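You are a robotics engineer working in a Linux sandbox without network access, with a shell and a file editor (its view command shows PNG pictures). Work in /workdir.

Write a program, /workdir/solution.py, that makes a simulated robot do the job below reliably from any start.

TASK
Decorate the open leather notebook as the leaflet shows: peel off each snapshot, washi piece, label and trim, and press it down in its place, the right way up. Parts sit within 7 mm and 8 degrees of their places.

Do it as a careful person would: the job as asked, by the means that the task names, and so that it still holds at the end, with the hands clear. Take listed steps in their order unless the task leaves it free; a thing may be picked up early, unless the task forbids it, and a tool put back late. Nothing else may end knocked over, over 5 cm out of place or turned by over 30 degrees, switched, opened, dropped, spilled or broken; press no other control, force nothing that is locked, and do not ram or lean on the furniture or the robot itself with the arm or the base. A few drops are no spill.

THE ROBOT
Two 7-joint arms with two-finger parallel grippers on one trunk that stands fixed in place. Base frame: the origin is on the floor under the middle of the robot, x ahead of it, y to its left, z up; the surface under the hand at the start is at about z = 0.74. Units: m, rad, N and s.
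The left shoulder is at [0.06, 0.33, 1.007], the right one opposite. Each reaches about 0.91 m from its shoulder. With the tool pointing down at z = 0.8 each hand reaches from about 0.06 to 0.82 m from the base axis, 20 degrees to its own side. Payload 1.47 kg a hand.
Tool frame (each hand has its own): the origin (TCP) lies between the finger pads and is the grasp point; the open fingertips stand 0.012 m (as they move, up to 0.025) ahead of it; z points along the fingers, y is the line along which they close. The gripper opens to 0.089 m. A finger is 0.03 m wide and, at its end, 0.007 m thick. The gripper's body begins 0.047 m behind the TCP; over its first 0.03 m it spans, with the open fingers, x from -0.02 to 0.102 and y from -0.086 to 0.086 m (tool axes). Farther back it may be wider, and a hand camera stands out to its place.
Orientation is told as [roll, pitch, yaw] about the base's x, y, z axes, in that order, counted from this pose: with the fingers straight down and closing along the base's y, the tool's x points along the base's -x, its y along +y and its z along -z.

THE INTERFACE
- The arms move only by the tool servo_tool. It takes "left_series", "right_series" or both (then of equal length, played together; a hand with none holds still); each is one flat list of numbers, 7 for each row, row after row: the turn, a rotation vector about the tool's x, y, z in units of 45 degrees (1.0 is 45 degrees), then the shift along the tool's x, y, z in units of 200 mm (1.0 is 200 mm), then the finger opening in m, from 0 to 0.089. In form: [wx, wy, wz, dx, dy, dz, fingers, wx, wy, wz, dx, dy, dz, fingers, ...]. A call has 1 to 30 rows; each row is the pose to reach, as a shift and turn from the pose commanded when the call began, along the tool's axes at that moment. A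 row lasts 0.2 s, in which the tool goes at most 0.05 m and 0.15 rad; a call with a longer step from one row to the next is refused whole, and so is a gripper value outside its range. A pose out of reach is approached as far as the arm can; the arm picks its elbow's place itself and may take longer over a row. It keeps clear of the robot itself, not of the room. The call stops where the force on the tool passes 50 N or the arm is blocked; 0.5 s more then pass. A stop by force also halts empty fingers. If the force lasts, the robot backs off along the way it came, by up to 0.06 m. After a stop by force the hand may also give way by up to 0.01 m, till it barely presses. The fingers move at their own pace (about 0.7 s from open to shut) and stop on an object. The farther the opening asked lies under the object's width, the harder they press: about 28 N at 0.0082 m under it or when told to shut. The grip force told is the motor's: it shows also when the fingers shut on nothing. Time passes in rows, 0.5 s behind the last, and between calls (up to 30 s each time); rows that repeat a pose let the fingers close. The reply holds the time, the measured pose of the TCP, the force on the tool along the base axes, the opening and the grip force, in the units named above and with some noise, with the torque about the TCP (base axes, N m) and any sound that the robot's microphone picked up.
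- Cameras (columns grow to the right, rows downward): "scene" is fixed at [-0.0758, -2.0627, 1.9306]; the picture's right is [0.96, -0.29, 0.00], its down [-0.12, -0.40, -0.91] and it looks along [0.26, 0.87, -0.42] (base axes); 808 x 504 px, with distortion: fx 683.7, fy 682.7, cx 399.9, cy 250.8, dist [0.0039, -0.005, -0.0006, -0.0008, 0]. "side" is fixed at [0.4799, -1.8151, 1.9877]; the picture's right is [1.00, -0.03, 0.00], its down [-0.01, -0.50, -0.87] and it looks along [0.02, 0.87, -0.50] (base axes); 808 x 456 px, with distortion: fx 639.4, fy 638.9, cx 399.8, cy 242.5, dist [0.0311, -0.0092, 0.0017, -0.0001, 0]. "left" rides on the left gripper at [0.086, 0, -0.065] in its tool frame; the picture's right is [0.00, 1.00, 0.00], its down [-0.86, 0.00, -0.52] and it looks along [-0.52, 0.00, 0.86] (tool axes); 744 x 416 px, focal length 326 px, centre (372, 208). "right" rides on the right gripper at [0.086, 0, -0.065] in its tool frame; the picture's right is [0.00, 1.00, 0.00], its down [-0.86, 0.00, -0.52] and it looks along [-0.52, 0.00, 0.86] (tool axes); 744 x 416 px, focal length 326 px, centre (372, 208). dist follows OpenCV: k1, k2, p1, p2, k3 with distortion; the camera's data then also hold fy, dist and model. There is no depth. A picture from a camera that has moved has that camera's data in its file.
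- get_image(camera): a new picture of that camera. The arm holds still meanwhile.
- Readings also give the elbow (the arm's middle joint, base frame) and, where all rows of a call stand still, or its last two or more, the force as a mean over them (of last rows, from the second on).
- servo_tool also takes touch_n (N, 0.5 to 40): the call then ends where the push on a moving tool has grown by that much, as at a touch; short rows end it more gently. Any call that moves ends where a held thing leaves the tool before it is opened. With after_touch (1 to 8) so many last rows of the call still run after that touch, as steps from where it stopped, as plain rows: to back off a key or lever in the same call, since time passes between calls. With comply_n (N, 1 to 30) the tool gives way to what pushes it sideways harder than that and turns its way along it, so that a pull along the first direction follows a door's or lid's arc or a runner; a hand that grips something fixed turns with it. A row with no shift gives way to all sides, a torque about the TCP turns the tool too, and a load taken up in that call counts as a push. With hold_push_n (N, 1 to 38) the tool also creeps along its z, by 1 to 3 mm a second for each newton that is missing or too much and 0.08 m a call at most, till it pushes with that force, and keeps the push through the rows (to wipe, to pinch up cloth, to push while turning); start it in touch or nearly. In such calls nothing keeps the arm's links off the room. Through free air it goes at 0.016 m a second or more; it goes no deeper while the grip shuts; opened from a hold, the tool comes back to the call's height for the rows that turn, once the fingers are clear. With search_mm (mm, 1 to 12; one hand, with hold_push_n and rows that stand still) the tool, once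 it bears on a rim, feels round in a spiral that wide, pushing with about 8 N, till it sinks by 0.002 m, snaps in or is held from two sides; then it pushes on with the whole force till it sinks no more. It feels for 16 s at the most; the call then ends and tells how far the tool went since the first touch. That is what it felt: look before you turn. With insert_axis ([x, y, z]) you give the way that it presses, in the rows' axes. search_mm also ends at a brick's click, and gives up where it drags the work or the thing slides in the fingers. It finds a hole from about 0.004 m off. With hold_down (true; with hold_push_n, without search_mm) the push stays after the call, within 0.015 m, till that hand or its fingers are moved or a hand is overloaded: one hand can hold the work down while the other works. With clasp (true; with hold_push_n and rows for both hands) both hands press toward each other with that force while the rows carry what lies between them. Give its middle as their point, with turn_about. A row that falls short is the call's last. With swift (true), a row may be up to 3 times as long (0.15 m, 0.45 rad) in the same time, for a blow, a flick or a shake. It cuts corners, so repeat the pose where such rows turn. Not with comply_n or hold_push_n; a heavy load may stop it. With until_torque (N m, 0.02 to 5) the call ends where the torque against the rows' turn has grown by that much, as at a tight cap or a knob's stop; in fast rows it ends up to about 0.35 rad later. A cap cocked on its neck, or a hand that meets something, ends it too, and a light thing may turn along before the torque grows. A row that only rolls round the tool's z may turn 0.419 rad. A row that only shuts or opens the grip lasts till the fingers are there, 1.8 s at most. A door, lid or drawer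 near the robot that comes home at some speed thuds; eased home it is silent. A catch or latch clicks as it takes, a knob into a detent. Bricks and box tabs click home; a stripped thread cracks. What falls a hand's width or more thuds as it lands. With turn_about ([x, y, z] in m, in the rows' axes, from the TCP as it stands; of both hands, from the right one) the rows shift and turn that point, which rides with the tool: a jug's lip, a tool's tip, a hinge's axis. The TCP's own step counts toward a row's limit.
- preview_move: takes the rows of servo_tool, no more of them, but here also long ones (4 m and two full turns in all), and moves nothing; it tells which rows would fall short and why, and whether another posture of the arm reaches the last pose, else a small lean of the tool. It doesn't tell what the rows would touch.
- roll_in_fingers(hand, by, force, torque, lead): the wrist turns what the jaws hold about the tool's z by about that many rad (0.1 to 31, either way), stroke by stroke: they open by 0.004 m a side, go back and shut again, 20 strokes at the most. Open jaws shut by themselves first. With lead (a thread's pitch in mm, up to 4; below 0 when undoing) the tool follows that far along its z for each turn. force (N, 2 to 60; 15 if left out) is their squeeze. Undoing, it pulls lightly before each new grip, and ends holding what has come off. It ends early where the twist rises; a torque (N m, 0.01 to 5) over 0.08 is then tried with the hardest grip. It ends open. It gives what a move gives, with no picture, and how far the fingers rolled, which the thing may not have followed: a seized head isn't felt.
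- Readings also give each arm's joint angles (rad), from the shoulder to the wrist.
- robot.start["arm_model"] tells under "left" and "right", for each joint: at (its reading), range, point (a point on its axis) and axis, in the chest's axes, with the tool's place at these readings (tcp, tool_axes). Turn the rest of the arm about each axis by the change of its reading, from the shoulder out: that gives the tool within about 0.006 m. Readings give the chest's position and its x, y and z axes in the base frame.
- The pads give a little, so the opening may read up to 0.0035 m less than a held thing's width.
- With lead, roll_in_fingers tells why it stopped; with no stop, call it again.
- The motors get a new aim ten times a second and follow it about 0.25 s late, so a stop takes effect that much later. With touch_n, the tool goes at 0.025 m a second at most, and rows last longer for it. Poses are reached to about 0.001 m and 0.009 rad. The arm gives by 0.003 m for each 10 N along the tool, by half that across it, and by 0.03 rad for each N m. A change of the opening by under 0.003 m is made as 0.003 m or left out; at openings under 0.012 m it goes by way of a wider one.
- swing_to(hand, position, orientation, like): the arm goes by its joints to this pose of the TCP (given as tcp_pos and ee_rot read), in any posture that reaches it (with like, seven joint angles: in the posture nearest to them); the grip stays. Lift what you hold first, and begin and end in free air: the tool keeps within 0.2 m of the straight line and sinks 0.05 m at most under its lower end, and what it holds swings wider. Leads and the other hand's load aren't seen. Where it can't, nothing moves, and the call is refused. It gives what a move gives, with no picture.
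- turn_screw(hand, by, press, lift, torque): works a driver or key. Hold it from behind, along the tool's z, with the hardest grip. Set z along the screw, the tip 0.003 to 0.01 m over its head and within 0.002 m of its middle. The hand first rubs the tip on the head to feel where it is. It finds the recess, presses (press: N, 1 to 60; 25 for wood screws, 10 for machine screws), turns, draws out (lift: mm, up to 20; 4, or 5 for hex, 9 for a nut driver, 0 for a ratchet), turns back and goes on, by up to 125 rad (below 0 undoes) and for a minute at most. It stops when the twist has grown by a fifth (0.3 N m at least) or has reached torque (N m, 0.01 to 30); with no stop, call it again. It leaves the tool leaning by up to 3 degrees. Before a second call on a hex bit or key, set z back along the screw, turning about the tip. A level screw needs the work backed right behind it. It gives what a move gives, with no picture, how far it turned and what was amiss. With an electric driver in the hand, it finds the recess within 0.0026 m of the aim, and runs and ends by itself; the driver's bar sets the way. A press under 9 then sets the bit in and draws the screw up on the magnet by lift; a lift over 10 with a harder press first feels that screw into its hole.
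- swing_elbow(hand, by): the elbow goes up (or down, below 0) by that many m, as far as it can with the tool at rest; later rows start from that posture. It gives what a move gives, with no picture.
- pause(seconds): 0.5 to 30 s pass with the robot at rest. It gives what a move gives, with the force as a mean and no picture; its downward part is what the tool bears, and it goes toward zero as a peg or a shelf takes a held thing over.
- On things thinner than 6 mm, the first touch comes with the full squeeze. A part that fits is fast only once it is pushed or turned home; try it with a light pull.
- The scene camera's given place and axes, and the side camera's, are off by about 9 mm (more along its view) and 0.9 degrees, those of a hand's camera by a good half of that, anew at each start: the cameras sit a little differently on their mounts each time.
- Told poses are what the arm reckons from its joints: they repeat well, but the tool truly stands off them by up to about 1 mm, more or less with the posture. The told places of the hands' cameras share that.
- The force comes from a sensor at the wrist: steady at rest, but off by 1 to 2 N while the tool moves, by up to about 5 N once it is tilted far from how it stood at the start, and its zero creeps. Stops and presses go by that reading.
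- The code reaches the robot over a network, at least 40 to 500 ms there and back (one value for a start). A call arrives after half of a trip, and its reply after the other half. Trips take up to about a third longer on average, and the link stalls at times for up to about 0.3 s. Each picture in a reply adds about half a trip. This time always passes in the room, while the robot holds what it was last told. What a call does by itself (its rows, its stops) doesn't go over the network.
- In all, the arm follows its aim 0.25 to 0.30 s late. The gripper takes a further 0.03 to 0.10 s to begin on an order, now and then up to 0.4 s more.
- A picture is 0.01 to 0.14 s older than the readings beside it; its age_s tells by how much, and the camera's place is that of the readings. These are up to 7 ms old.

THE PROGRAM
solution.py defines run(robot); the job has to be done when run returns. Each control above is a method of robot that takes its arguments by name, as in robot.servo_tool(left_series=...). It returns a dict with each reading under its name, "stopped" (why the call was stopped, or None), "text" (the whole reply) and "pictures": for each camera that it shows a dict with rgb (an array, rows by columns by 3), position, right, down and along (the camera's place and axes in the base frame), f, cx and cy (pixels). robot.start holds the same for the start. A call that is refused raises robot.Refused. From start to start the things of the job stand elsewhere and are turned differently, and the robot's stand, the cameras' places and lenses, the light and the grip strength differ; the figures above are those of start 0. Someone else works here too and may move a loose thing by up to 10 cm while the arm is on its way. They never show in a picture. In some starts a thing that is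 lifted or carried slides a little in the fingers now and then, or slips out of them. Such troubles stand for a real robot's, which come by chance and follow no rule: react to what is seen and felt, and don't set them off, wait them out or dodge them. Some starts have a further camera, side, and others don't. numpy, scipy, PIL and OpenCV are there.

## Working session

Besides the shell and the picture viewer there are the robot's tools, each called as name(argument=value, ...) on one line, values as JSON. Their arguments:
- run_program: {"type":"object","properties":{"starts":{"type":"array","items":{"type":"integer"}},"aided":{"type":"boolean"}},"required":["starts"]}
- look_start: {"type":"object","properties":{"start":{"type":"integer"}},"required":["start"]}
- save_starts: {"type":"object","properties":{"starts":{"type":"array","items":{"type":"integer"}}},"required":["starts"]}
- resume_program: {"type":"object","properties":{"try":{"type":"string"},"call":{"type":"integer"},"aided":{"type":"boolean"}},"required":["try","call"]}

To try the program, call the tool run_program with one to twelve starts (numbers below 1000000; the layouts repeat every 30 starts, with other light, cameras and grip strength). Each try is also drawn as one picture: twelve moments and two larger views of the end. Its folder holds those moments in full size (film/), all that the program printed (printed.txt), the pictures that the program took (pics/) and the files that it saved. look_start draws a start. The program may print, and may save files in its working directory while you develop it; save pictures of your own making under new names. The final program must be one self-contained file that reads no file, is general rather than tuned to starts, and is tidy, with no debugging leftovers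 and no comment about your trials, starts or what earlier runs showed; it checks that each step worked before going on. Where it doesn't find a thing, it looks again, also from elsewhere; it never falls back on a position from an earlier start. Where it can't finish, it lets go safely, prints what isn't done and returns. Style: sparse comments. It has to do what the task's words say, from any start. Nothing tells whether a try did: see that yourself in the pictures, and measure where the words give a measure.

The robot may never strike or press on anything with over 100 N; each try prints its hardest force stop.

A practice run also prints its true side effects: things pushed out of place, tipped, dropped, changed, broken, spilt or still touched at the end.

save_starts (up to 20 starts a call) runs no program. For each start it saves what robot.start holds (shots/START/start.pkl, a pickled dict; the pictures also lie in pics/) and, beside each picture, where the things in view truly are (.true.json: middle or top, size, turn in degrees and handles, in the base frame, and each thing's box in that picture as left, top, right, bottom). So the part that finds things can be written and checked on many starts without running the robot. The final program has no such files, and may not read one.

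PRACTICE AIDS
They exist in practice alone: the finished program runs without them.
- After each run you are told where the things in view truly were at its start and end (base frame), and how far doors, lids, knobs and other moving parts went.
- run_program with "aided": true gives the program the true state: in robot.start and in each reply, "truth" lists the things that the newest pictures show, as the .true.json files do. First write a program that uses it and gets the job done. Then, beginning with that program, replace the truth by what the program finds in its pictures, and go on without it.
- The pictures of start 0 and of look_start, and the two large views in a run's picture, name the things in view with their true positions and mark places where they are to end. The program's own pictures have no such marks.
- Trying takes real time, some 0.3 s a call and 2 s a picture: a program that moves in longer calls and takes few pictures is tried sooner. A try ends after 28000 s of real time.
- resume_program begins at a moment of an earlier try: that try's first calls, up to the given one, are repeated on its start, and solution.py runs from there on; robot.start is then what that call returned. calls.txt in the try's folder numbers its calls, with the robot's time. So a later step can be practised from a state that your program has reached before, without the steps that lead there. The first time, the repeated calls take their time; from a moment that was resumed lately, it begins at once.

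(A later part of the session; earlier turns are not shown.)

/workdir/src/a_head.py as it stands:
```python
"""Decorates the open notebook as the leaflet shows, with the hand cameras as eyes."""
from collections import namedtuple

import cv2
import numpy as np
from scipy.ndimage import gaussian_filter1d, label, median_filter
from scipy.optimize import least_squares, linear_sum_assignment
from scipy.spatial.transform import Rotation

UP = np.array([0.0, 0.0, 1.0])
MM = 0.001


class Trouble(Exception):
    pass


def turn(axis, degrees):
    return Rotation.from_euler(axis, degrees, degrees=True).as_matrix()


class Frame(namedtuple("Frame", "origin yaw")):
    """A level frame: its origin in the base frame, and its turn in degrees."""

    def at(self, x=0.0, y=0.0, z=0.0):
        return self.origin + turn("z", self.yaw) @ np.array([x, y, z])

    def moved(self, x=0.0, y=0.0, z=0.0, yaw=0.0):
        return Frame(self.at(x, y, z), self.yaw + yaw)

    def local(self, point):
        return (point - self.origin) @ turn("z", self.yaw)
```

```bash
cd /workdir && cat src/d_eyes.py; cat exp/dbg.py; cat tools/log.sh tools/mk.sh
```

```text
# ---------------------------------------------------------------- seeing

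class Outline(namedtuple("Outline", "points normals")):
    """Points along level edges, with the outward normal at each."""

    @classmethod
    def round(cls, corners, spacing, z=0.0):
        corners = np.c_[corners, np.full(len(corners), z)]
        points, normals = [], []
        for a, b in zip(corners, np.roll(corners, -1, 0)):
            length = np.linalg.norm(b - a)
            count = max(1, round(length / spacing))
            points += [a + (b - a) * (k + 0.5) / count for k in range(count)]
            normals += [np.cross(b - a, UP) / length] * count
        return cls(np.array(points), np.array(normals))

    @classmethod
    def box(cls, x0, x1, y0, y1, spacing, z=0.0):
        return cls.round([(x0, y0), (x1, y0), (x1, y1), (x0, y1)], spacing, z)

    @classmethod
    def join(cls, outlines):
        return cls(*(np.concatenate(column) for column in zip(*outlines)))


class Picture:
    def __init__(self, hand, data, opening):
        self.hand, self.f, self.centre = hand, data["f"], np.array([data["cx"], data["cy"]])
        self.told = np.array(data["position"]), np.array([data["right"], data["down"], data["along"]]).T
        self.rgb = data["rgb"].astype(np.float32)
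        fingers = np.zeros(self.rgb.shape[:2], np.uint8)
        for side in (1, -1):
            for section in FINGER:
                corners = [(x, side * (opening / 2 + y), tip_ahead(opening) + z) for x, y, z in section]
                pixels = self.pixels((np.array(corners) - CAMERA_PLACE) @ CAMERA_AXES, hand.mount)
                cv2.fillConvexPoly(fingers, cv2.convexHull(pixels.astype(np.int32)), 1)
        self.rgb[fingers > 0] = np.nan

    def pixels(self, told_points, mount):
        local = (told_points - mount[:3]) @ Rotation.from_rotvec(mount[3:]).as_matrix()
        return self.centre + self.f * local[..., :2] / np.maximum(local[..., 2:], 0.01)

    def project(self, points):
        return self.pixels((points - self.told[0]) @ self.told[1], self.hand.mount)

    def cast(self, pixels, height, mount):
        """Where the pixels' rays meet a level plane."""
        eye = self.told[0] + self.told[1] @ mount[:3]
        axes = self.told[1] @ Rotation.from_rotvec(mount[3:]).as_matrix()
        rays = np.c_[(pixels - self.centre) / self.f, np.ones(len(pixels))] @ axes.T
        return eye + rays * ((height - eye[2]) / rays[:, 2:])

    def sample(self, points):
        """Colours at a grid of points; NaN where they are hidden or out of the picture."""
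        pixels = (self.project(points) - 0.5).astype(np.float32)
        return cv2.remap(self.rgb, pixels, None, cv2.INTER_LINEAR, borderValue=(np.nan,) * 3)

    def plan(self, frame, half, pixel):
        x, y = np.mgrid[-half[0]:half[0] + 1, -half[1]:half[1] + 1] * pixel
        return self.sample(frame.origin + np.stack([x, y, 0 * x], -1) @ turn("z", frame.yaw).T)

    def edges(self, outline, frame, reach):
        """The pixels of the steepest fall in brightness across the outline, and the points they belong to."""
        points, normals = frame.origin + outline.points @ turn("z", frame.yaw).T, outline.normals @ turn("z", frame.yaw).T
        stretch = np.linalg.norm(self.project(points + MM * normals) - self.project(points), axis=1) / MM
        offsets = np.arange(-reach - 2, reach + 2.1, 0.5) / stretch[:, None]
        tone = self.sample(points[:, None] + offsets[..., None] * normals[:, None]).mean(-1)
        fall = gaussian_filter1d(-np.gradient(tone, axis=1), 1.2, axis=1)
        rows, at = np.arange(len(points)), 2 + np.argmax(np.nan_to_num(fall[:, 2:-2]), axis=1)
        before, peak, after = (fall[rows, at + k] for k in (-1, 0, 1))
        good = np.isfinite(fall).all(1) & (peak > 0.04 * tone[rows, at]) & (peak > before) & (peak > after)
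        shift = 0.25 * (before - after)[good] / (before - 2 * peak + after)[good] / stretch[good]
        found = points[good] + (offsets[rows, at][good] + shift)[:, None] * normals[good]
        return self.project(found), Outline(outline.points[good], outline.normals[good] * stretch[good, None])


Match = namedtuple("Match", "frame score")
FINE = 0.5 * MM        # pixel of a close look
SEEN = 0.25            # least scores of what is really there: a part's outline, its print, the notebook
PRINT_SEEN = 0.42
BOOK_SEEN = 0.42
RIM_SEEN = 15          # least count of rim points that fit, each way
BOOK_OUTLINE = Outline.box(-0.105, 0.105, -0.110, 0.110, 0.01)
PAGE_RIMS = Outline.join([Outline.box(-0.1056, 0.105, y0, y1, 3 * MM) for y0, y1 in [(-0.110, -0.0002), (0.0002, 0.110)]])
SHELF_OUTLINE = Outline.join([Outline.box(x - SHELF_HALF[0], x + SHELF_HALF[0], y - SHELF_HALF[1], y + SHELF_HALF[1], 0.025, z)
                              for x, y, z in SHELVES])


def outline_of(part):
    if part.shape == "paper":
        return Outline.box(-part.length / 2, part.length / 2, -part.width / 2, part.width / 2, 4 * MM)
    t = np.linspace(0, 2 * np.pi, 10 if part.shape == "star" else 30, endpoint=False)
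    corners = np.c_[np.cos(t), np.sin(t)]
    if part.shape == "star":
        corners[1::2] *= 0.5
    if part.shape == "heart":
        corners = np.c_[13 * np.cos(t) - 5 * np.cos(2 * t) - 2 * np.cos(3 * t) - np.cos(4 * t), np.sin(t) ** 3]
    corners = ((corners - corners.min(0)) / np.ptp(corners, axis=0) - 0.5) * (part.length, part.width)
    return Outline.round(corners, 3 * MM, TRIM)


def around(degrees, step):
    return np.arange(-degrees, degrees + step / 2, step)


def contrast(inner, outer, bright):
    step = (inner - outer) / (inner + outer + 30)
    step = step.mean(-1) if bright else np.sqrt((step ** 2).mean(-1))
    return step / (np.abs(step) + 0.15)


def unlikeness(seen, colour, slack=0.1):
    """How far two colours lie apart, with little weight on how bright they are."""
    ratio = np.log((seen + 20) / (np.array(colour) + 20))
    return 2 * np.maximum(ratio.std(-1) - slack, 0) + 0.15 * np.maximum(np.abs(ratio.mean(-1)) - 3 * slack, 0)


def search(pictures, outline, guess, reach, turns, pixel, colour=None, bright=False):
    """The level shift and turn from the guess at which the outline shows best in the pictures."""
    steps = np.ceil(np.ones(2) * reach / pixel).astype(int)
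    rim = int(np.linalg.norm(outline.points[:, :2], axis=1).max() / pixel) + 4
    size, best = 2 * steps + 1, Match(guess, -np.inf)
    plans = {z: [picture.plan(guess.moved(z=z), steps + rim, pixel) for picture in pictures]
             for z in set(outline.points[:, 2])}
    tones = np.array(plans[outline.points[0, 2]]).mean(-1)
    white = np.percentile(np.r_[tones[tones > 0], 50], 90)

    def window(plan, cell):
        i, j = rim + np.round(cell[:2]).astype(int)
        return plan[i:i + size[0], j:j + size[1]]

    for yaw in turns:
        total, seen, inside = np.zeros(size), np.zeros(size), np.zeros((*size, 3))
        for z, point, normal in zip(outline.points[:, 2], *(column @ turn("z", yaw).T for column in outline)):
            for plan in plans[z]:
                value = contrast(*(window(plan, point / pixel + side * 1.4 * normal) for side in (-1, 1)), bright)
                visible = np.isfinite(value)
                total += np.where(visible, value, 0)
                seen += visible
                if colour:
                    inside += np.nan_to_num(window(plan, 0.6 * point / pixel)) * visible[..., None]
        score = total / np.maximum(seen, 0.4 * len(outline.points))
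        if colour:
            score -= unlikeness(inside / np.maximum(seen, 1)[..., None] * 230 / white, colour)
        at = np.unravel_index(np.argmax(score), score.shape)
        if score[at] > best.score:
            best = Match(guess.moved(*(at - steps) * pixel, yaw=yaw), score[at])
    return best


def pinpoint(picture, part, guess):
    """The part's frame in a picture from close by, or None."""
    outline, turning = outline_of(part), part.shape != "disc"
    rough = search([picture], outline, guess, 16 * MM, around(10 * turning, 2), MM, part.colour)
    if rough.score > SEEN:
        return search([picture], outline, rough.frame, 2 * MM, around(2 * turning, 0.5), FINE).frame


def detail(plan):
    """The print without the shading, and where it is in sight."""
    tone, seen = np.nan_to_num(np.log(plan + 20)), np.isfinite(plan).astype(np.float32)
    fine, coarse = (cv2.GaussianBlur(tone, (0, 0), blur) / (cv2.GaussianBlur(seen, (0, 0), blur) + 1e-6) for blur in (1, 6))
    return (fine - coarse) * seen, seen


def portray(picture, part, frame):
    """How a sheet will look on a pale page."""
    half = np.array([part.length, part.width]) / 2 / FINE
    white = np.nanpercentile(picture.plan(frame, (half + 16).astype(int), FINE).mean(-1), 95)
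    sheet = picture.plan(frame, (half - 1).astype(int), FINE)
    return detail(np.pad(sheet, ((5, 5), (5, 5), (0, 0)), constant_values=0.85 * white))[0]


def recognise(picture, portrait, guess):
    """The frame at which a portrait shows in a picture from close by, or None."""
    steps, best = round(18 * MM / FINE), Match(None, PRINT_SEEN)
    for frame in (guess.moved(yaw=yaw) for yaw in around(16, 1)):
        plan, seen = detail(picture.plan(frame, np.array(portrait.shape[:2]) // 2 + steps, FINE))
        both, found, sought = (cv2.matchTemplate(a, b, cv2.TM_CCORR) for a, b in
                               [(plan, portrait), (plan ** 2, np.ones_like(portrait)), (seen, portrait ** 2)])
        score = both / np.sqrt(found.clip(1e-3) * sought.clip(max(sought[steps, steps], 1e-3)))
        at = np.unravel_index(np.argmax(score), score.shape)
        if score[at] > best.score:
            best = Match(frame.moved(*(np.array(at) - steps) * FINE), score[at])
    return best.frame


def fit_pages(pictures, starts, calibrate=False):
    """Fits the notebook to the rims of its pages; to calibrate, also the camera's seat on its mount."""
    hand, book = pictures[0].hand, starts[0]
    spread = np.array([10, 10, 2, 0.5] + [2.5, 2.5, 2.5, 4.5, 4.5, 4.5] * calibrate)
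    for reach in (4, 6, 4, 3) if calibrate else (4, 3):
        found = []
        for picture, start in zip(pictures, starts):
            # Where the notebook's side faces the camera, it hides the step in brightness.
            clear = ((start.local(picture.told[0]) - PAGE_RIMS.points) * PAGE_RIMS.normals).sum(1) < 0
            clear |= np.abs(PAGE_RIMS.points[:, 1]) < MM
            found.append(picture.edges(Outline(PAGE_RIMS.points[clear], PAGE_RIMS.normals[clear]), start, reach))

        def unpack(v):
            return book.moved(*v[:2] * MM, yaw=v[2]), v[4:] * MM if calibrate else hand.mount

        def misses(v):
            frame, mount = unpack(v)
            gaps = [((frame.local(picture.cast(pixels, frame.origin[2], mount)) - rim.points) * rim.normals).sum(1)
                    for picture, (pixels, rim) in zip(pictures, found)]
            return np.r_[0.7 * np.arcsinh((np.concatenate(gaps) - v[3]) / 0.7), v / spread]

        solution = least_squares(misses, np.r_[np.zeros(4), hand.mount / MM][:len(spread)])
        book, hand.mount = unpack(solution.x)
        starts = [book] * len(pictures)
    normals = np.concatenate([rim.normals for _, rim in found])[np.abs(solution.fun[:-len(spread)]) < 0.8]
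    return Match(book, np.count_nonzero(normals[:, :2], axis=0).min())


def shelf_items(pictures, shelf):
    """What lies on a white shelf: the middle of its front end, how far back it reaches, its width and its colour."""
    pixel, margin = 1.5 * MM, 3
    picture = min(pictures, key=lambda p: np.linalg.norm(p.told[0] - shelf.origin))
    plan = picture.plan(shelf, (round(SHELF_HALF[0] / pixel), round(SHELF_HALF[1] / pixel) - 2), pixel)[margin:] + 10
    # Towards the back, each part ends in a sharp step up to white; a shadow fades out.
    steps = (plan[3:] / plan[:-3]).max(-1) > 1.18
    runs, count = label(median_filter(steps.any(0), 3))
    for columns in (np.flatnonzero(runs == k + 1) for k in range(count)):
        back = int(np.percentile([np.flatnonzero(np.r_[True, column])[-1] for column in steps.T[columns]], 70))
        middle = plan[:, columns[len(columns) // 4:len(columns) - len(columns) // 4]]
        colour = 240 * middle[:max(back - 2, 1)].mean((0, 1)) / np.nan_to_num(middle, nan=1).max(0).mean(0) - 10
        yield (shelf.moved(-SHELF_HALF[0], (columns.mean() - len(runs) // 2) * pixel),
               (back + margin - 1) * pixel, len(columns) * pixel, np.nan_to_num(colour))


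def sort_out(pictures, book, parts):
    """The frames of those parts that lie on the shelves."""
    board = search(pictures, SHELF_OUTLINE, book, 0.12, around(21, 1.5), 4 * MM, bright=True).frame
    board = search(pictures, SHELF_OUTLINE, board, 6 * MM, around(1, 0.25), 1.5 * MM, bright=True).frame
    items = [item for shelf in SHELVES for item in shelf_items(pictures, board.moved(*shelf))]
    costs = np.zeros((len(parts), len(items)))
    for i, part in enumerate(parts):
        for j, (_, back, width, colour) in enumerate(items):
            costs[i, j] = (abs(back - part.length + overhang(part)) / 0.04 + abs(width - part.width) / 0.03 +
                           unlikeness(colour, part.colour, slack=0))
    return {parts[i]: items[j][0].moved(parts[i].length / 2 - overhang(parts[i]))
            for i, j in zip(*linear_sum_assignment(costs.clip(max=1.0))) if costs[i, j] < 1.0}


# ======== practice wrapper
import time as _time
np.set_printoptions(precision=1,suppress=True,linewidth=200)
KNOWN={}; CUR=[None,None]
class Spy:
    def __init__(self,robot): self.r=robot; self.start=robot.start; self.Refused=robot.Refused; self.t=0; self.n=0; self.note(robot.start)
    def note(self,r):
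        for t in r.get('truth',None) or []: KNOWN[t['name']]=t
        if 'time_s' in r: self.t=r['time_s']
        return r
    def __getattr__(self,k):
        def call(**a):
            self.n+=1; t0=self.t; r=self.note(getattr(self.r,k)(**a))
            if r.get('stopped') and 'as was asked' not in r['stopped']: print('    STOP',self.t,r['stopped'])
            if k=='preview_move' and globals().get('SWINGS') and 'fall short' in r['text']: print('      pv',len(list(a.values())[0])//7,r['text'][r['text'].index('(')+1:][:70])
            if k=='swing_to' and globals().get('SWINGS'): print('      swing',a['hand'],round(r['time_s']-t0,1),np.array(r[a['hand']+'_joint angles']))
            snd=[l for l in r['text'].split('\n') if 'sound' in l or 'heard' in l]
            if snd: print('    SOUND',self.t,snd)
            return r
        return call
def _true(key):
    for n,t in KNOWN.items():
        if key in n: return t
def _book():
    t=_true('notebook'); return t and Frame(np.array([*t['centre'][:2],0.753]),t['yaw']+90)
def _part(part):
    t=_true(part.name.split()[0])
    return t and Frame(np.array([*t['centre'][:2],t['foot_top_z'][0]]),t['yaw']+(0 if 'washi' in part.name or 'label' in part.name else 90))
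def _diff(true,f): return '' if not true or not f else f'{true.local(f.origin)*1e3} {f.yaw-true.yaw:.1f}'
def _wrap(owner,name,after):
    old=getattr(owner,name) if owner else globals()[name]
    def new(*a,**k):
        r=old(*a,**k); after(r,*a,**k); return r
    setattr(owner,name,new) if owner else globals().__setitem__(name,new)
LAST=[]
def _s(r,*a,**k): LAST.append(r); del LAST[:-3]
_wrap(None,'search',_s)
FIT=[None]
def _f(r,*a,**k): FIT[0]=r
_wrap(None,'fit_pages',_f)
def _T(job): return f'[{job.robot.t:.0f}s #{job.robot.n}]'
_wrap(Job,'spot_book',lambda r,j,p: print(_T(j),'spot_book',r,round(LAST[-1].score,2),_diff(_book(),j.book)))
_wrap(Job,'calibrate',lambda r,j,p: print(_T(j),'calibrated',p.hand.name,p.hand.mount*1e3,FIT[0].score,j.book.origin*1e3,_diff(_book(),j.book)))
_wrap(None,'sort_out',lambda r,pics,b,parts: print('  shelved',len(r),'of',len(parts),'missing',[p.name for p in parts if p not in r],'max err',max([np.linalg.norm(_part(p).origin-f.origin)*1e3 for p,f in r.items() if _part(p)]+[0])))
_wrap(Job,'track_book',lambda r,j,p: None if r and (not _book() or np.linalg.norm(_book().origin[:2]-j.book.origin[:2])<.003) else print('   ',_T(j),'book',r,FIT[0].score,j.book.origin[:2]*1e3,round(j.book.yaw,1),'err',_diff(_book(),j.book)))
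_wrap(Job,'choose',lambda r,j,p,s: (CUR.__setitem__(0,p),CUR.__setitem__(1,j),print(_T(j),p.name,r.hand.name,r[1:])))
def _p(r,pic,part,guess):
    sc=LAST[-2 if r else -1].score; j=CUR[1]
    on=r and r.origin[2]<j.book.origin[2]+.02
    print('   ',_T(j),'pinpoint',round(sc,2),'from guess',_diff(guess,r),'err',_diff(_part(part),r),('TRUE OFF '+_diff(_book().moved(part.x,part.y,yaw=part.turn),_part(part))) if on and _book() else '')
_wrap(None,'pinpoint',_p)
def _r(r,pic,look,g):
    part=CUR[0]; j=CUR[1]; flat=not look[0].any()
    print('   ',_T(j),'flat' if flat else 'onpage',_diff(g,r) or 'NONE',*([] if flat or not _book() else ['TRUE OFF',_diff(_book().moved(part.x,part.y,yaw=part.turn),_part(part))]))
_wrap(None,'recognise',_r)
_play=Hand.play; FORCES=[]
def play(self,*p,**k):
    _play(self,*p,**k); FORCES.append(self.read('force').round(0))
Hand.play=play
def _forces(tag):
    def f(r,j,part,g,*a):
        print('   ',_T(j),tag,'w',round(g.hand.read('grip_width')*1e3,1),*(['q',g.hand.read('joint angles')] if tag=='peel' else []),' '.join('%d,%d,%d'%tuple(x) for x in FORCES if np.abs(x).max()>2.5 and (tag!='press' or not 14<x[2]<25))); FORCES.clear()
    return f
for _n in('peel','lay','press','move_trim'): _wrap(Job,_n,_forces(_n))
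_wrap(Hand,'wiggle',lambda r,h,d: print('    wiggle',d,h.read('force')))
import pickle as _pickle, os as _os
_look=Job.look; SHOT=[0]
def look(self,hand):
    p=_look(self,hand); p.meta=dict(told=p.told,f=p.f,centre=p.centre,rgb=np.nan_to_num(p.rgb).astype(np.uint8),nan=np.isnan(p.rgb[...,0]),mount=hand.mount,truth=dict(KNOWN),book=tuple(self.book),t=self.robot.t); return p
Job.look=look
def _keep(kind,pic,part,guess):
    SHOT[0]+=1; _pickle.dump(dict(pic.meta,kind=kind,part=part.name,guess=tuple(guess)),open(f'shot{SHOT[0]:03d}.pkl','wb'))
_wrap(None,'pinpoint',lambda r,pic,part,guess:_keep('pin',pic,part,guess))
_wrap(None,'recognise',lambda r,pic,look,guess:_keep('pin' if look[0].any() else 'flat',pic,CUR[0],guess))
def _stage(self,*p,**k):
    if globals().get('STAGES') and CUR[0] and self.read('tcp_pos')[2]<.80:
        self.robot.get_image(camera=self.name); t=_true(CUR[0].name.split()[0]); part=CUR[0]
        print('      stage',self.robot.t,'F',self.read('force'),'w',self.read('grip_width')*1e3,'tipz',round((self.read('tcp_pos')[2]-tip_ahead(self.read('grip_width'))*-self.pose.axes[2,2]-.753)*1e3,1),_diff(_book().moved(part.x,part.y,yaw=part.turn),_part(part)),t['tilt'],t['foot_top_z'],_book().origin[:2]*1e3)
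_wrap(Hand,'play',lambda r,*a,**k:_stage(*a,**k))
_run=run
def run(robot):
    if 'RESUME' in globals():
        robot.start=robot.servo_tool(**{RESUME['hand']+'_series':[0,0,0,0,0,0,RESUME['width']]})
        def prepare(self,count):
            self.book=Frame(np.array([*RESUME['book'],.753]),0.)
            for h in self.hands:
                h.mount=np.array(RESUME[h.name])*1e-3; h.pose=h.pose._replace(yaw=180.*h.sign); h.resync()
            xy=dict(lake=(58,297),meadow=(46,192),sunset=(46,-192),snow=(56,-297),yellow=(45,382),pink=(45,-382),beige=(-92,215),teal=(-92,165),red=(-92,-165),blue=(-92,-215),wax=(-103,290),gold=(-102,360),purple=(-103,-290),mint=(-103,-360))
            self.shelved={p:self.book.moved(*np.array(xy[p.name.split()[0]])*1e-3,.066 if xy[p.name.split()[0]][0]>0 else .034) for p in PLAN}
            return True
        Job.prepare=prepare
    if 'ONLY' in globals(): PLAN[:]=[p for k in ONLY for p in PLAN if p.name.split()[0]==k]
    if globals().get('NOPRESS'): Job.press=lambda *a:None
    spy=Spy(robot); _run(spy); print('END',spy.t,spy.n,_time.process_time(),'book',CUR[1] and (CUR[1].book.origin*1e3,round(CUR[1].book.yaw,1)))
#!/bin/bash
grep -v "press w 0.0 $\|move_trim w [0-9.]* $" /workdir/runs/$1*/printed.txt | sed 's/  */ /g; s/\[ /[/g; s/ \]/]/g; s/from guess/g/' | awk -F'[[s]' -v a=${2:-0} -v b=${3:-9999} '{ if (match($0,/\[[0-9]+s #/)) t=substr($0,RSTART+1,RLENGTH-4)+0; if (t>=a && t<=b) print }' | cut -c1-190
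#!/bin/bash
cd /workdir; cat src/a_head.py src/b_hand.py src/c_parts.py src/d_eyes.py src/e_sheet.py src/f_job.py > solution.py
if [ "$1" = dbg ]; then cat exp/dbg.py >> solution.py; [ -n "$2" ] && echo "ONLY='$2'.split()" >> solution.py; fi
python3 -m py_compile solution.py && python3 -m pyflakes solution.py 2>/dev/null; wc -l solution.py
```

```bash
cd /workdir && ls runs | tail -8; tools/log.sh 062_start34 0 990 | cut -c1-220 | head -150
```

```text
058_start39
059_start47
060_start47
061_start47
062_start33
062_start34
062_start46
062_start81
[3s #4] spot_book True 0.59 [-132. -268. 2.] 0.0
[27s #14] spot_book True 0.54 [3. 5. -6.7] 0.0
Getting ready: the left camera's views of the notebook do not agree
[71s #37] spot_book True 0.63 [9.2 4.7 -6.7] 1.0
[95s #47] spot_book True 0.61 [6. -1.2 -0.4] 1.0
[115s #62] calibrated left [-0.6 -0.9 -14.5 -0.2 -1.2 5.9] 563 [460.6 112.6 752.6] [-0.3 0.7 -0.4] 0.4
[143s #79] calibrated right [-1.8 -2.3 -7.4 8.1 0.5 -0.1] 555 [461. 112.4 752.6] [0. 0.4 -0.4] 0.3
 shelved 12 of 14 missing ['blue washi', 'red washi'] max err 3.557755667904738
[150s #83] snow snapshot right (-90, 1, 50, 68)
 [155s #85] pinpoint 0.56 g [-3. -0. 0.] -0.5 err [-0.4 -0.2 -0.4] 0.0 
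 [168s #91] peel w 0.4 q [0.3 -0.3 0. 2.6 -0.8 0.2 -0.6] 
 [180s #97] flat [1.5 -1. 0.] 0.0
 [192s #102] lay w 31.2 2,1,11 -1,-2,14 1,0,6
 [193s #104] onpage [6. 3. 0.] 0.0 TRUE OFF [5.4 3.4 0.] 0.0
 [215s #112] press w 0.0 -4,-5,14
 [217s #114] onpage [6. 3. 0.] 0.0 TRUE OFF [6.4 3.4 0.] 0.0
[222s #118] sunset snapshot right (-90, 1, 32, 68)
 [226s #120] pinpoint 0.63 g [-3.5 -0. 0.] -0.5 err [0.5 0.2 -0.4] 0.0 
 wiggle 3 [-0.4 -0.5 -0.2]
 [241s #127] peel w 0.4 q [0.5 -0.2 0.1 2.5 -1.8 0.5 0.6] -1,0,-12
 [253s #133] flat [2.5 -1. 0.] -1.0
 [260s #137] flat [2.5 -1. 0.] -1.0
 STOP 267.6 stopped in row 7 (right hand): the held thing left the tool; the commanded pose is now the measured one
sunset snapshot: the right hand was stopped: stopped in row 7 (right hand): the held thing left the tool; the commanded pose is now the measured one
[284s #148] spot_book True 0.55 [-1. 1. -0.4] 1.0
 shelved 9 of 13 missing ['sunset snapshot', 'blue washi', 'red washi', 'pink label'] max err 4.0148573578000155
[301s #156] sunset snapshot right (-90, 1, 32, 68)
 [306s #158] onpage [1. -1.5 0.] -1.0 TRUE OFF [1. -1.4 0.] -1.0
 [328s #166] press w 0.0 0,-1,3
 [329s #168] onpage [1. -1.5 0.] -1.0 TRUE OFF [1. -0.4 0.] -1.0
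[337s #173] meadow snapshot left (90, -1, 32, 68)
 [341s #175] pinpoint 0.56 g [1. -0.5 0.] 0.5 err [-0.1 1. -0.4] 0.8 
 wiggle 3 [-0.3 -0.7 0.7]
 [358s #182] peel w 0.4 q [0.7 -0.6 -0.7 2.8 -2.3 0.4 0.4] 0,-1,3 2,-1,-8
 [372s #188] flat [0.5 -0. 0.] 0.0
 [381s #192] lay w 24.9 -8,0,18 1,0,8
 [382s #194] onpage [0. 0.5 0.] 0.0 TRUE OFF [0.2 0.1 0.] 0.0
 [404s #202] press w 0.0 -11,5,28
 [406s #204] onpage [0. 0.5 0.] 0.0 TRUE OFF [0.2 -0.9 0.] 0.0
[410s #208] lake snapshot left (90, -1, 50, 68)
 [415s #210] pinpoint 0.68 g [0.5 -0. 0.] -0.5 err [0.2 0.9 -0.4] -0.2 
 [428s #216] peel w 0.4 q [0.2 -0.5 -0.5 2.8 -0.4 0.2 -1.5] 
 [441s #222] flat [2. -1. 0.] -1.0
 [450s #226] lay w 33.3 -9,1,25 1,-1,6
 [452s #228] onpage [1.5 -1. 0.] -1.0 TRUE OFF [0.8 -1.4 0.] 0.0
 [475s #238] onpage [1.5 -1. 0.] -1.0 TRUE OFF [1.8 -1.4 0.] 0.0
[481s #248] teal washi left (270, 1, 76, 76)
 [487s #250] pinpoint 0.42 g [1.5 -1. 0.] 0.0 err [-0.4 0.1 -0.4] 0.2 
teal washi: it is not between the fingers
[522s #263] spot_book True 0.52 [-1. 1. -0.4] 1.0
 shelved 8 of 10 missing ['blue washi', 'red washi'] max err 11.312284271203856
[541s #277] teal washi left (270, 1, 76, 76)
 [547s #279] pinpoint 0.41 g [10.5 -0.5 0.] -0.5 err [-0.8 0.4 -0.4] 0.0 
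teal washi: it is not between the fingers
[582s #292] spot_book True 0.52 [-1. 1. -0.4] 1.0
 shelved 7 of 10 missing ['blue washi', 'red washi', 'yellow label'] max err 23.565520330752165
[600s #306] teal washi left (270, 1, 76, 76)
 [607s #308] pinpoint 0.37 g [17. 1. 0.] 0.5 err [-6.6 0.5 -0.4] 0.8 
teal washi: it is not between the fingers
[627s #325] beige washi left (270, 1, 76, 76)
 [634s #327] pinpoint 0.46 g [-0. -1.5 0.] 0.5 err [-1.5 -0.1 -0.4] 0.8 
 [648s #333] peel w 0.4 q [-0.1 -0.8 0.1 2.7 0.1 0.9 1.6] 
 [658s #339] flat [-0. 1. 0.] 0.0
 [668s #343] lay w 32.9 1,2,12 2,-2,7
 [670s #345] onpage [0.5 1.5 0.] 1.0 TRUE OFF [0.4 1.6 0.] 1.0
 [683s #352] onpage [0.5 1.5 0.] 1.0 TRUE OFF [0.4 1.6 0.] 1.0
[699s #357] spot_book True 0.52 [-1.9 3.1 -0.4] 1.0
 shelved 7 of 8 missing ['red washi'] max err 346.65752801471143
[716s #371] blue washi left (90, -1, 76, 76)
 [722s #373] pinpoint 0.04 g err 
blue washi: it is not where it was seen
[739s #381] spot_book True 0.52 [-1.9 3.1 -0.4] 1.0
 shelved 7 of 8 missing ['red washi'] max err 346.9892287107951
[756s #395] blue washi left (90, -1, 76, 76)
 [763s #397] pinpoint 0.03 g err 
blue washi: it is not where it was seen
[779s #405] spot_book True 0.52 [-1.9 3.1 -0.4] 1.0
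 shelved 7 of 8 missing ['red washi'] max err 344.75071538223074
[797s #419] blue washi left (90, -1, 76, 76)
 [804s #421] pinpoint 0.03 g err 
blue washi: it is not where it was seen
[820s #429] spot_book True 0.53 [-1.9 3.1 -0.4] 1.0
 shelved 7 of 7 missing [] max err 331.1148351135234
[838s #443] red washi left (270, 1, 76, 76)
 [845s #445] pinpoint 0.13 g err 
red washi: it is not where it was seen
[867s #454] spot_book True 0.52 [-1.9 3.1 -0.4] 1.0
 shelved 7 of 7 missing [] max err 331.8648341280834
[885s #468] red washi left (270, 1, 76, 76)
 [892s #470] pinpoint 0.13 g err 
red washi: it is not where it was seen
[915s #479] spot_book True 0.51 [-1.9 3.1 -0.4] 1.0
 shelved 7 of 7 missing [] max err 329.61483709785693
[934s #493] red washi left (270, 1, 76, 76)
 [941s #495] pinpoint 0.13 g err 
red washi: it is not where it was seen
[951s #502] pink label right (-90, 1, 32, 68)
 [955s #504] pinpoint 0.46 g [1.5 -0.5 0.] 0.0 err [0.5 -0.1 -0.4] 0.2 
 [968s #510] peel w 0.4 q [-0.5 -0.2 0.7 3. 0.1 -0.6 -1.4] 
 [980s #516] flat [0.5 0.5 0.] 3.0
 [989s #520] lay w 22.4 -2,-4,12 -2,-2,9
```

```bash
cd /workdir && tools/log.sh 062_start34 990 2000 | cut -c1-200; echo ======; tools/log.sh 062_start81 | cut -c1-200
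```

```text
 [991s #522] onpage [-0. 1.5 0.] 1.0 TRUE OFF [1.1 2.6 0.] 1.0
 [1003s #529] onpage [0.5 1.5 0.] 1.0 TRUE OFF [1.1 2.6 0.] 1.0
[1011s #534] yellow label left (270, 1, 32, 68)
 [1015s #536] pinpoint 0.49 g [1.5 -1. 0.] 0.5 err [-1.5 0.6 -0.4] 0.8 
 [1028s #542] peel w 0.4 q [0.8 -0.8 -1.1 2.9 0.6 -0.5 0.3] 
 [1038s #548] flat [1. -0. 0.] -1.0
 [1046s #552] lay w 22.4 -1,0,4 -1,3,13 1,0,8
 [1048s #554] onpage [1.5 -0. 0.] 0.0 TRUE OFF [1.2 0.6 0.] 0.0
 [1061s #561] onpage [1. -0. 0.] 0.0 TRUE OFF [1.2 0.6 0.] 0.0
[1064s #564] wax seal left (180, 0, 90, 90)
 [1068s #566] pinpoint 0.6 g [0.5 0.5 0.] 0.0 err [0.7 0.4 -0.4] 0.2 
 [1088s #579] pinpoint 0.57 g [0.5 0.5 0.] 0.0 err [1.4 1.1 -0.4] 0.6 TRUE OFF [-0.7 0.4 0.] 0.0
 [1095s #584] pinpoint 0.58 g [0.5 0.5 0.] 0.0 err [0.4 1.7 -0.4] 0.6 TRUE OFF [-0.8 -0.6 0.] 0.0
[1098s #587] gold star left (180, 0, 90, 90)
 [1102s #589] pinpoint 0.56 g [0.5 -1. 0.] 0.0 err [-0.5 0.1 -0.4] 0.2 
 [1121s #602] pinpoint 0.53 g [-0.5 1. 0.] 1.0 err [-0.7 1.7 -0.4] 0.6 TRUE OFF [-0.3 0.1 0.] 1.0
 [1127s #607] pinpoint 0.51 g [1. 0. 0.] 1.0 err [0.2 1.7 -0.4] 0.6 TRUE OFF [0.7 -0.9 0.] 1.0
[1134s #611] purple heart right (-180, 0, 90, 90)
 [1136s #613] pinpoint 0.48 g [0.5 0.5 0.] -3.0 err [0.5 1.3 -0.4] -2.8 
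 [1154s #626] pinpoint 0.46 g [0.5 1. 0.] -3.0 err [1.7 1.7 -0.4] -6.5 TRUE OFF [-1.3 -0.3 0.] 4.0
 [1160s #629] press w 0.0 -5,-4,14
 [1161s #631] pinpoint 0.48 g [-0.5 0.5 0.] -0.5 err [0. 1.5 -0.4] -4.0 TRUE OFF [-0.3 -0.3 0.] 4.0
[1166s #634] mint button right (-180, 0, 90, 90)
 [1168s #636] pinpoint 0.47 g [1.5 0.5 0.] 0.0 err [0.7 0.8 -0.4] 0.2 
 [1187s #649] pinpoint 0.43 g [-1. 0.5 0.] 0.0 err [0.2 1.2 -0.4] 0.4 TRUE OFF [-1.3 -0.5 0.] 0.0
 [1194s #654] pinpoint 0.43 g [0. 0.5 0.] 0.0 err [1.6 0.2 -0.4] 0.4 TRUE OFF [-1.3 0.5 0.] 0.0
Not done: teal washi, blue washi, red washi
END 1197.8 656 60.242785592 book (array([476.1, 113.9, 752.6]), np.float64(2.4))
======
[6s #4] spot_book True 0.66 [9. 2. 2.] 0.0
[30s #14] spot_book True 0.67 [6. 2. -0.1] 0.0
[52s #29] calibrated left [-1.5 -4.8 0.1 3. -0.5 4.1] 517 [440.2 -49.5 752.9] [0.2 0.5 -0.1] 0.2
[80s #46] calibrated right [4.9 7.3 4. 4.8 8.5 9.7] 596 [441.1 -49.8 752.9] [1.1 0.2 -0.1] -0.1
 shelved 14 of 14 missing [] max err 2.7275556281788194
[86s #50] snow snapshot right (-90, 1, 50, 68)
 [91s #52] pinpoint 0.6 g [-2. 1. 0.] -0.5 err [-0. 0.4 -0.1] -0.3 
 [105s #58] peel w 0.4 q [0.3 -0.6 -0.5 2.8 -0.7 0.2 -1.1] 
 [119s #64] flat [1.5 -2. 0.] 0.0
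 [128s #68] flat [1. 0.5 0.] 1.0
 [140s #73] lay w 31.3 -6,0,17 -8,-2,23 1,0,5
 [141s #75] onpage [2. 1. 0.] 0.0 TRUE OFF [1.7 1.8 0.] 0.0
 [164s #85] onpage [2. 1. 0.] 0.0 TRUE OFF [1.7 1.8 0.] 0.0
[169s #89] sunset snapshot right (-90, 1, 32, 68)
 [174s #91] pinpoint 0.66 g [-1.5 0. 0.] -0.5 err [0.2 0.9 -0.1] -0.3 
 wiggle 3 [0.6 0.1 -0.1]
 [190s #98] peel w 0.4 q [0.5 -0.5 -0.3 2.8 -2.2 0.3 0.6] 3,2,-9
 [202s #104] flat [1.5 -1. 0.] 0.0
 [213s #109] lay w 24.4 -6,-1,13 -9,-2,18 0,2,5
 [215s #111] onpage [0.5 -2. 0.] 0.0 TRUE OFF [0.9 -1. 0.] 0.0
 [238s #121] onpage [0.5 -1.5 0.] 0.0 TRUE OFF [-0.1 -1. 0.] 0.0
[245s #126] meadow snapshot left (90, -1, 32, 68)
 [249s #128] pinpoint 0.59 g [0. 0.5 0.] -0.5 err [0.6 1.1 -0.1] -0.3 
 wiggle 3 [1.1 0.5 -0.1]
 [264s #135] peel w 0.4 q [0.1 -0.4 0.4 2.7 -1.9 0.3 0.7] 1,-1,-8
 [278s #141] flat [2. -1.5 0.] 0.0
 [287s #145] flat [4. -1.5 0.] 0.0
 STOP 294.7 stopped in row 10 (left hand): the held thing left the tool; the commanded pose is now the measured one
meadow snapshot: the left hand was stopped: stopped in row 10 (left hand): the held thing left the tool; the commanded pose is now the measured one
[311s #156] spot_book True 0.7 [1. 1. -0.1] -1.0
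 shelved 11 of 12 missing ['meadow snapshot'] max err 2.122130682537551
[331s #164] meadow snapshot left (90, -1, 32, 68)
 [335s #166] onpage [0.5 -1.5 0.] 0.0 TRUE OFF [1.2 -1.7 0.] 0.0
 [358s #174] press w 0.0 1,2,6
 [359s #176] onpage [1.5 -2. 0.] 0.0 TRUE OFF [3.2 -2.7 0.] 0.0
[364s #180] lake snapshot left (90, -1, 50, 68)
 [368s #182] pinpoint 0.71 g [-1. 0. 0.] -0.5 err [-0.5 1. -0.1] -0.5 
 [383s #188] peel w 0.4 q [0.3 -0.5 -0.2 2.8 -0.7 0.2 -0.8] 
 [396s #194] flat [1.5 0.5 0.] 0.0
 [409s #199] lay w 31.9 -4,1,19 -4,1,18 1,1,5
 [410s #201] onpage [2. 0.5 0.] -1.0 TRUE OFF [1.7 0.6 0.] -1.0
 [433s #211] onpage [2. 0.5 0.] -1.0 TRUE OFF [2.7 -1.4 0.] -1.0
[438s #216] teal washi left (90, -1, 50, 68)
 [442s #218] pinpoint 0.54 g [-0.5 -0.5 0.] -0.5 err [-1. 0.5 -0.1] -0.5 
 [457s #224] peel w 0.4 q [0.8 -0.8 0.2 2.9 -0.7 0.7 -0.2] 
 [471s #230] book False 4 [442.8 -46.] 1.0 err [-1.2 0. -0.1] -0.0
 [471s #230] flat NONE
 [481s #234] lay w 31.9 0,6,11 2,-1,5
 [483s #236] onpage [1. -0.5 0.] 0.0 TRUE OFF [1.8 -0.8 0.] 0.0
 [497s #243] onpage [0.5 -0.5 0.] 0.0 TRUE OFF [0.8 -0.8 0.] 0.0
[503s #248] beige washi left (90, -1, 50, 68)
 [508s #250] pinpoint 0.55 g [-0.5 0.5 0.] -0.5 err [0. 1. -0.1] -0.5 
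 STOP 520.2 stopped in row 9 (left hand): the held thing left the tool; the commanded pose is now the measured one
beige washi: the left hand was stopped: stopped in row 9 (left hand): the held thing left the tool; the commanded pose is now the measured one
 STOP 528.9 stopped in row 4 (left hand): the arm was blocked (upper arm on something outside); the commanded pose is now the measured one
Drawing back: the left hand was stopped: stopped in row 4 (left hand): the arm was blocked (upper arm on something outside); the commanded pose is now the measured one
 STOP 532.1 stopped in row 2 (left hand): the arm was blocked (upper arm on something outside); the commanded pose is now the measured one
beige washi: the left hand was stopped: stopped in row 2 (left hand): the arm was blocked (upper arm on something outside); the commanded pose is now the measured one
 STOP 536.5 stopped in row 4 (left hand): the arm was blocked (upper arm on something outside); the commanded pose is now the measured one
Drawing back: the left hand was stopped: stopped in row 4 (left hand): the arm was blocked (upper arm on something outside); the commanded pose is now the measured one
 STOP 538.7 stopped in row 3 (left hand): the arm was blocked (forearm on something outside); the commanded pose is now the measured one
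beige washi: the left hand was stopped: stopped in row 3 (left hand): the arm was blocked (forearm on something outside); the commanded pose is now the measured one
 STOP 543.7 stopped in row 3 (left hand): the arm was blocked (upper arm on something outside); the commanded pose is now the measured one
Drawing back: the left hand was stopped: stopped in row 3 (left hand): the arm was blocked (upper arm on something outside); the commanded pose is now the measured one
[549s #276] blue washi right (-90, 1, 76, 76)
 [556s #278] pinpoint 0.66 g [-0.5 0. 0.] 0.5 err [0. 0.2 -0.1] 0.5 
blue washi: it is not between the fingers
[584s #290] spot_book True 0.68 [-1. 0. -0.1] -1.0
 shelved 7 of 8 missing ['pink label'] max err 8.00412010365709
[604s #304] blue washi right (-90, 1, 76, 76)
 [611s #306] pinpoint 0.69 g [8.5 0.5 0.] 1.0 err [0.5 0.2 -0.1] 0.0 
 [626s #312] peel w 0.4 q [0.6 -0.8 -0.3 2.7 -0.3 1. -1.1] 1,1,4
 [639s #318] flat [-3. -0.1 0.] 1.0
 [649s #322] flat [2. -0. 0.] 0.0
 [659s #326] lay w 33.2 -5,-1,14 1,2,7
 [661s #328] onpage [4.5 1.4 0.] -1.0 TRUE OFF [5.2 1. 0.] -1.0
 [675s #335] onpage [4. 1.4 0.] -1.0 TRUE OFF [4.2 1. 0.] -1.0
[680s #343] red washi right (-90, 1, 68, 68)
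 [686s #345] pinpoint 0.58 g [-0.5 0.5 0.] -0.5 err [0.5 0.5 -0.1] -0.5 
 [699s #351] peel w 0.4 q [0.7 -0.8 -0.2 2.8 -0.4 0.9 -0.8] 
 [709s #357] flat [0. -2. 0.] 0.0
 [719s #361] lay w 33.2 -1,-1,12 0,-2,9
 [720s #363] onpage [-0.5 -2. 0.] 0.0 TRUE OFF [-1. -0.5 0.] 0.0
 [733s #368] press w 0.0 -10,-7,28
 [734s #370] onpage [-0.5 -2. 0.] 0.0 TRUE OFF [-1.1 -1.5 0.] 0.0
[750s #375] spot_book True 0.68 [1. 1. -0.1] -1.0
 shelved 6 of 6 missing [] max err 1.803729091013261
[767s #383] pink label right (-90, 1, 32, 68)
 [772s #385] pinpoint 0.48 g [0.5 2. 0.] 0.0 err [0.5 0.2 -0.1] 0.0 
 [785s #391] peel w 0.4 q [0.4 -0.4 -1. 3. -0.5 -0.6 -1.7] 
pink label: it found no way there; nothing moved
[808s #401] spot_book True 0.68 [1. 1. -0.1] -1.0
 shelved 5 of 6 missing ['pink label'] max err 1.803729091013261
[826s #409] pink label right (-90, 1, 32, 68)
 [828s #411] onpage NONE TRUE OFF [316.8 123.4 65.] 89.0
pink label: it does not show at its place
[848s #419] spot_book True 0.68 [1. 1. -0.1] -1.0
 STOP 853.6 stopped in row 4 (left hand): the arm was blocked (forearm on something outside); the commanded pose is now the measured one
pink label: the left hand was stopped: stopped in row 4 (left hand): the arm was blocked (forearm on something outside); the commanded pose is now the measured one
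[867s #428] yellow label left (270, 1, 32, 68)
 [872s #430] pinpoint 0.57 g [1.5 -1.5 0.] 0.0 err [0.5 -0.2 -0.1] 0.0 
 wiggle 3 [-3.5 -0.5 -5.1]
 wiggle 4 [-3.7 0.5 -5.3]
 wiggle 5 [-3.6 0.5 -5.]
 wiggle 7 [-3.1 -0.1 -5.3]
 [894s #440] peel w 0.4 q [0. -0.3 -0. 3.1 -0. -0.6 1.6] -2,-1,-7
 [906s #446] flat NONE
 [915s #450] lay w 22.5 0,-1,14 -1,1,10 0,-2,6
 [916s #452] onpage [17.9 4.8 0.] 1.0 TRUE OFF [-302.6 160.7 66.] 97.0
 [928s #457] press w 0.0 -4,4,14
 [929s #459] onpage [-7. 6. 0.] 0.0 TRUE OFF [-302.6 159.7 66.] 97.0
[933s #462] wax seal left (180, 0, 90, 90)
 [935s #464] pinpoint 0.62 g [4. 0. 0.] 0.0 err [0.5 0.3 -0.1] 0.0 
 [956s #477] pinpoint 0.53 g [0.5 1. 0.] 0.0 err [0.9 0.4 -0.1] 0.7 TRUE OFF [-0.1 1.8 0.] -1.0
 [963s #482] pinpoint 0.54 g [0.5 0.5 0.] 0.0 err [0.1 0.7 -0.1] 0.7 TRUE OFF [0.8 0.8 0.] -1.0
[967s #485] gold star left (180, 0, 90, 90)
 [969s #487] pinpoint 0.62 g [4.5 -1. 0.] -1.0 err [0.5 0.5 -0.1] -1.0 
 [989s #500] pinpoint 0.41 g [-2.4 1.6 0.] 10.5 err [-1.9 2. -0.1] -13.7 TRUE OFF [0.1 1.4 0.] 24.0
 [1007s #513] pinpoint 0.48 g [0.4 -0.7 0.] 10.0 err [0. -0.2 -0.1] -6.3 TRUE OFF [1.1 0.3 0.] 16.0
 [1025s #526] pinpoint 0.51 g [2. -0.4 0.] 7.0 err [-0.1 0.2 -0.1] 0.7 TRUE OFF [3.1 0.3 0.] 6.0
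 [1030s #529] press w 0.0 -2,3,14
 [1032s #531] pinpoint 0.5 g [2.5 -1.4 0.] 7.0 err [0.3 0.2 -0.1] 0.7 TRUE OFF [3. -0.7 0.] 6.0
[1038s #535] purple heart right (-180, 0, 90, 90)
 [1041s #537] pinpoint 0.5 g [1. 1.5 0.] -2.0 err [1.5 0.8 -0.1] -2.0 
 [1062s #551] pinpoint 0.49 g [0.5 1. 0.] -2.0 err [2.1 0.6 -0.1] -4.6 TRUE OFF [0.1 0.6 0.] 2.0
 [1069s #556] pinpoint 0.5 g [0. 1. 0.] -0.5 err [0.8 1. -0.1] -3.1 TRUE OFF [0.1 0.6 0.] 2.0
[1073s #559] mint button right (-180, 0, 90, 90)
 [1076s #561] pinpoint 0.5 g [0. 1.5 0.] 0.0 err [-0. 0.2 -0.1] 0.0 
 [1096s #574] pinpoint 0.5 g [-0.5 0.5 0.] 0.0 err [0.5 -0.2 -0.1] 0.4 TRUE OFF [0.2 1.9 0.] -1.0
 [1103s #579] pinpoint 0.52 g [0.5 1. 0.] 0.0 err [1. 0.6 -0.1] 0.4 TRUE OFF [1.2 1.9 0.] -1.0
Not done: beige washi, pink label, yellow label
END 1107.5 581 41.360392075 book (array([449. , -42.5, 752.9]), np.float64(0.4))
```

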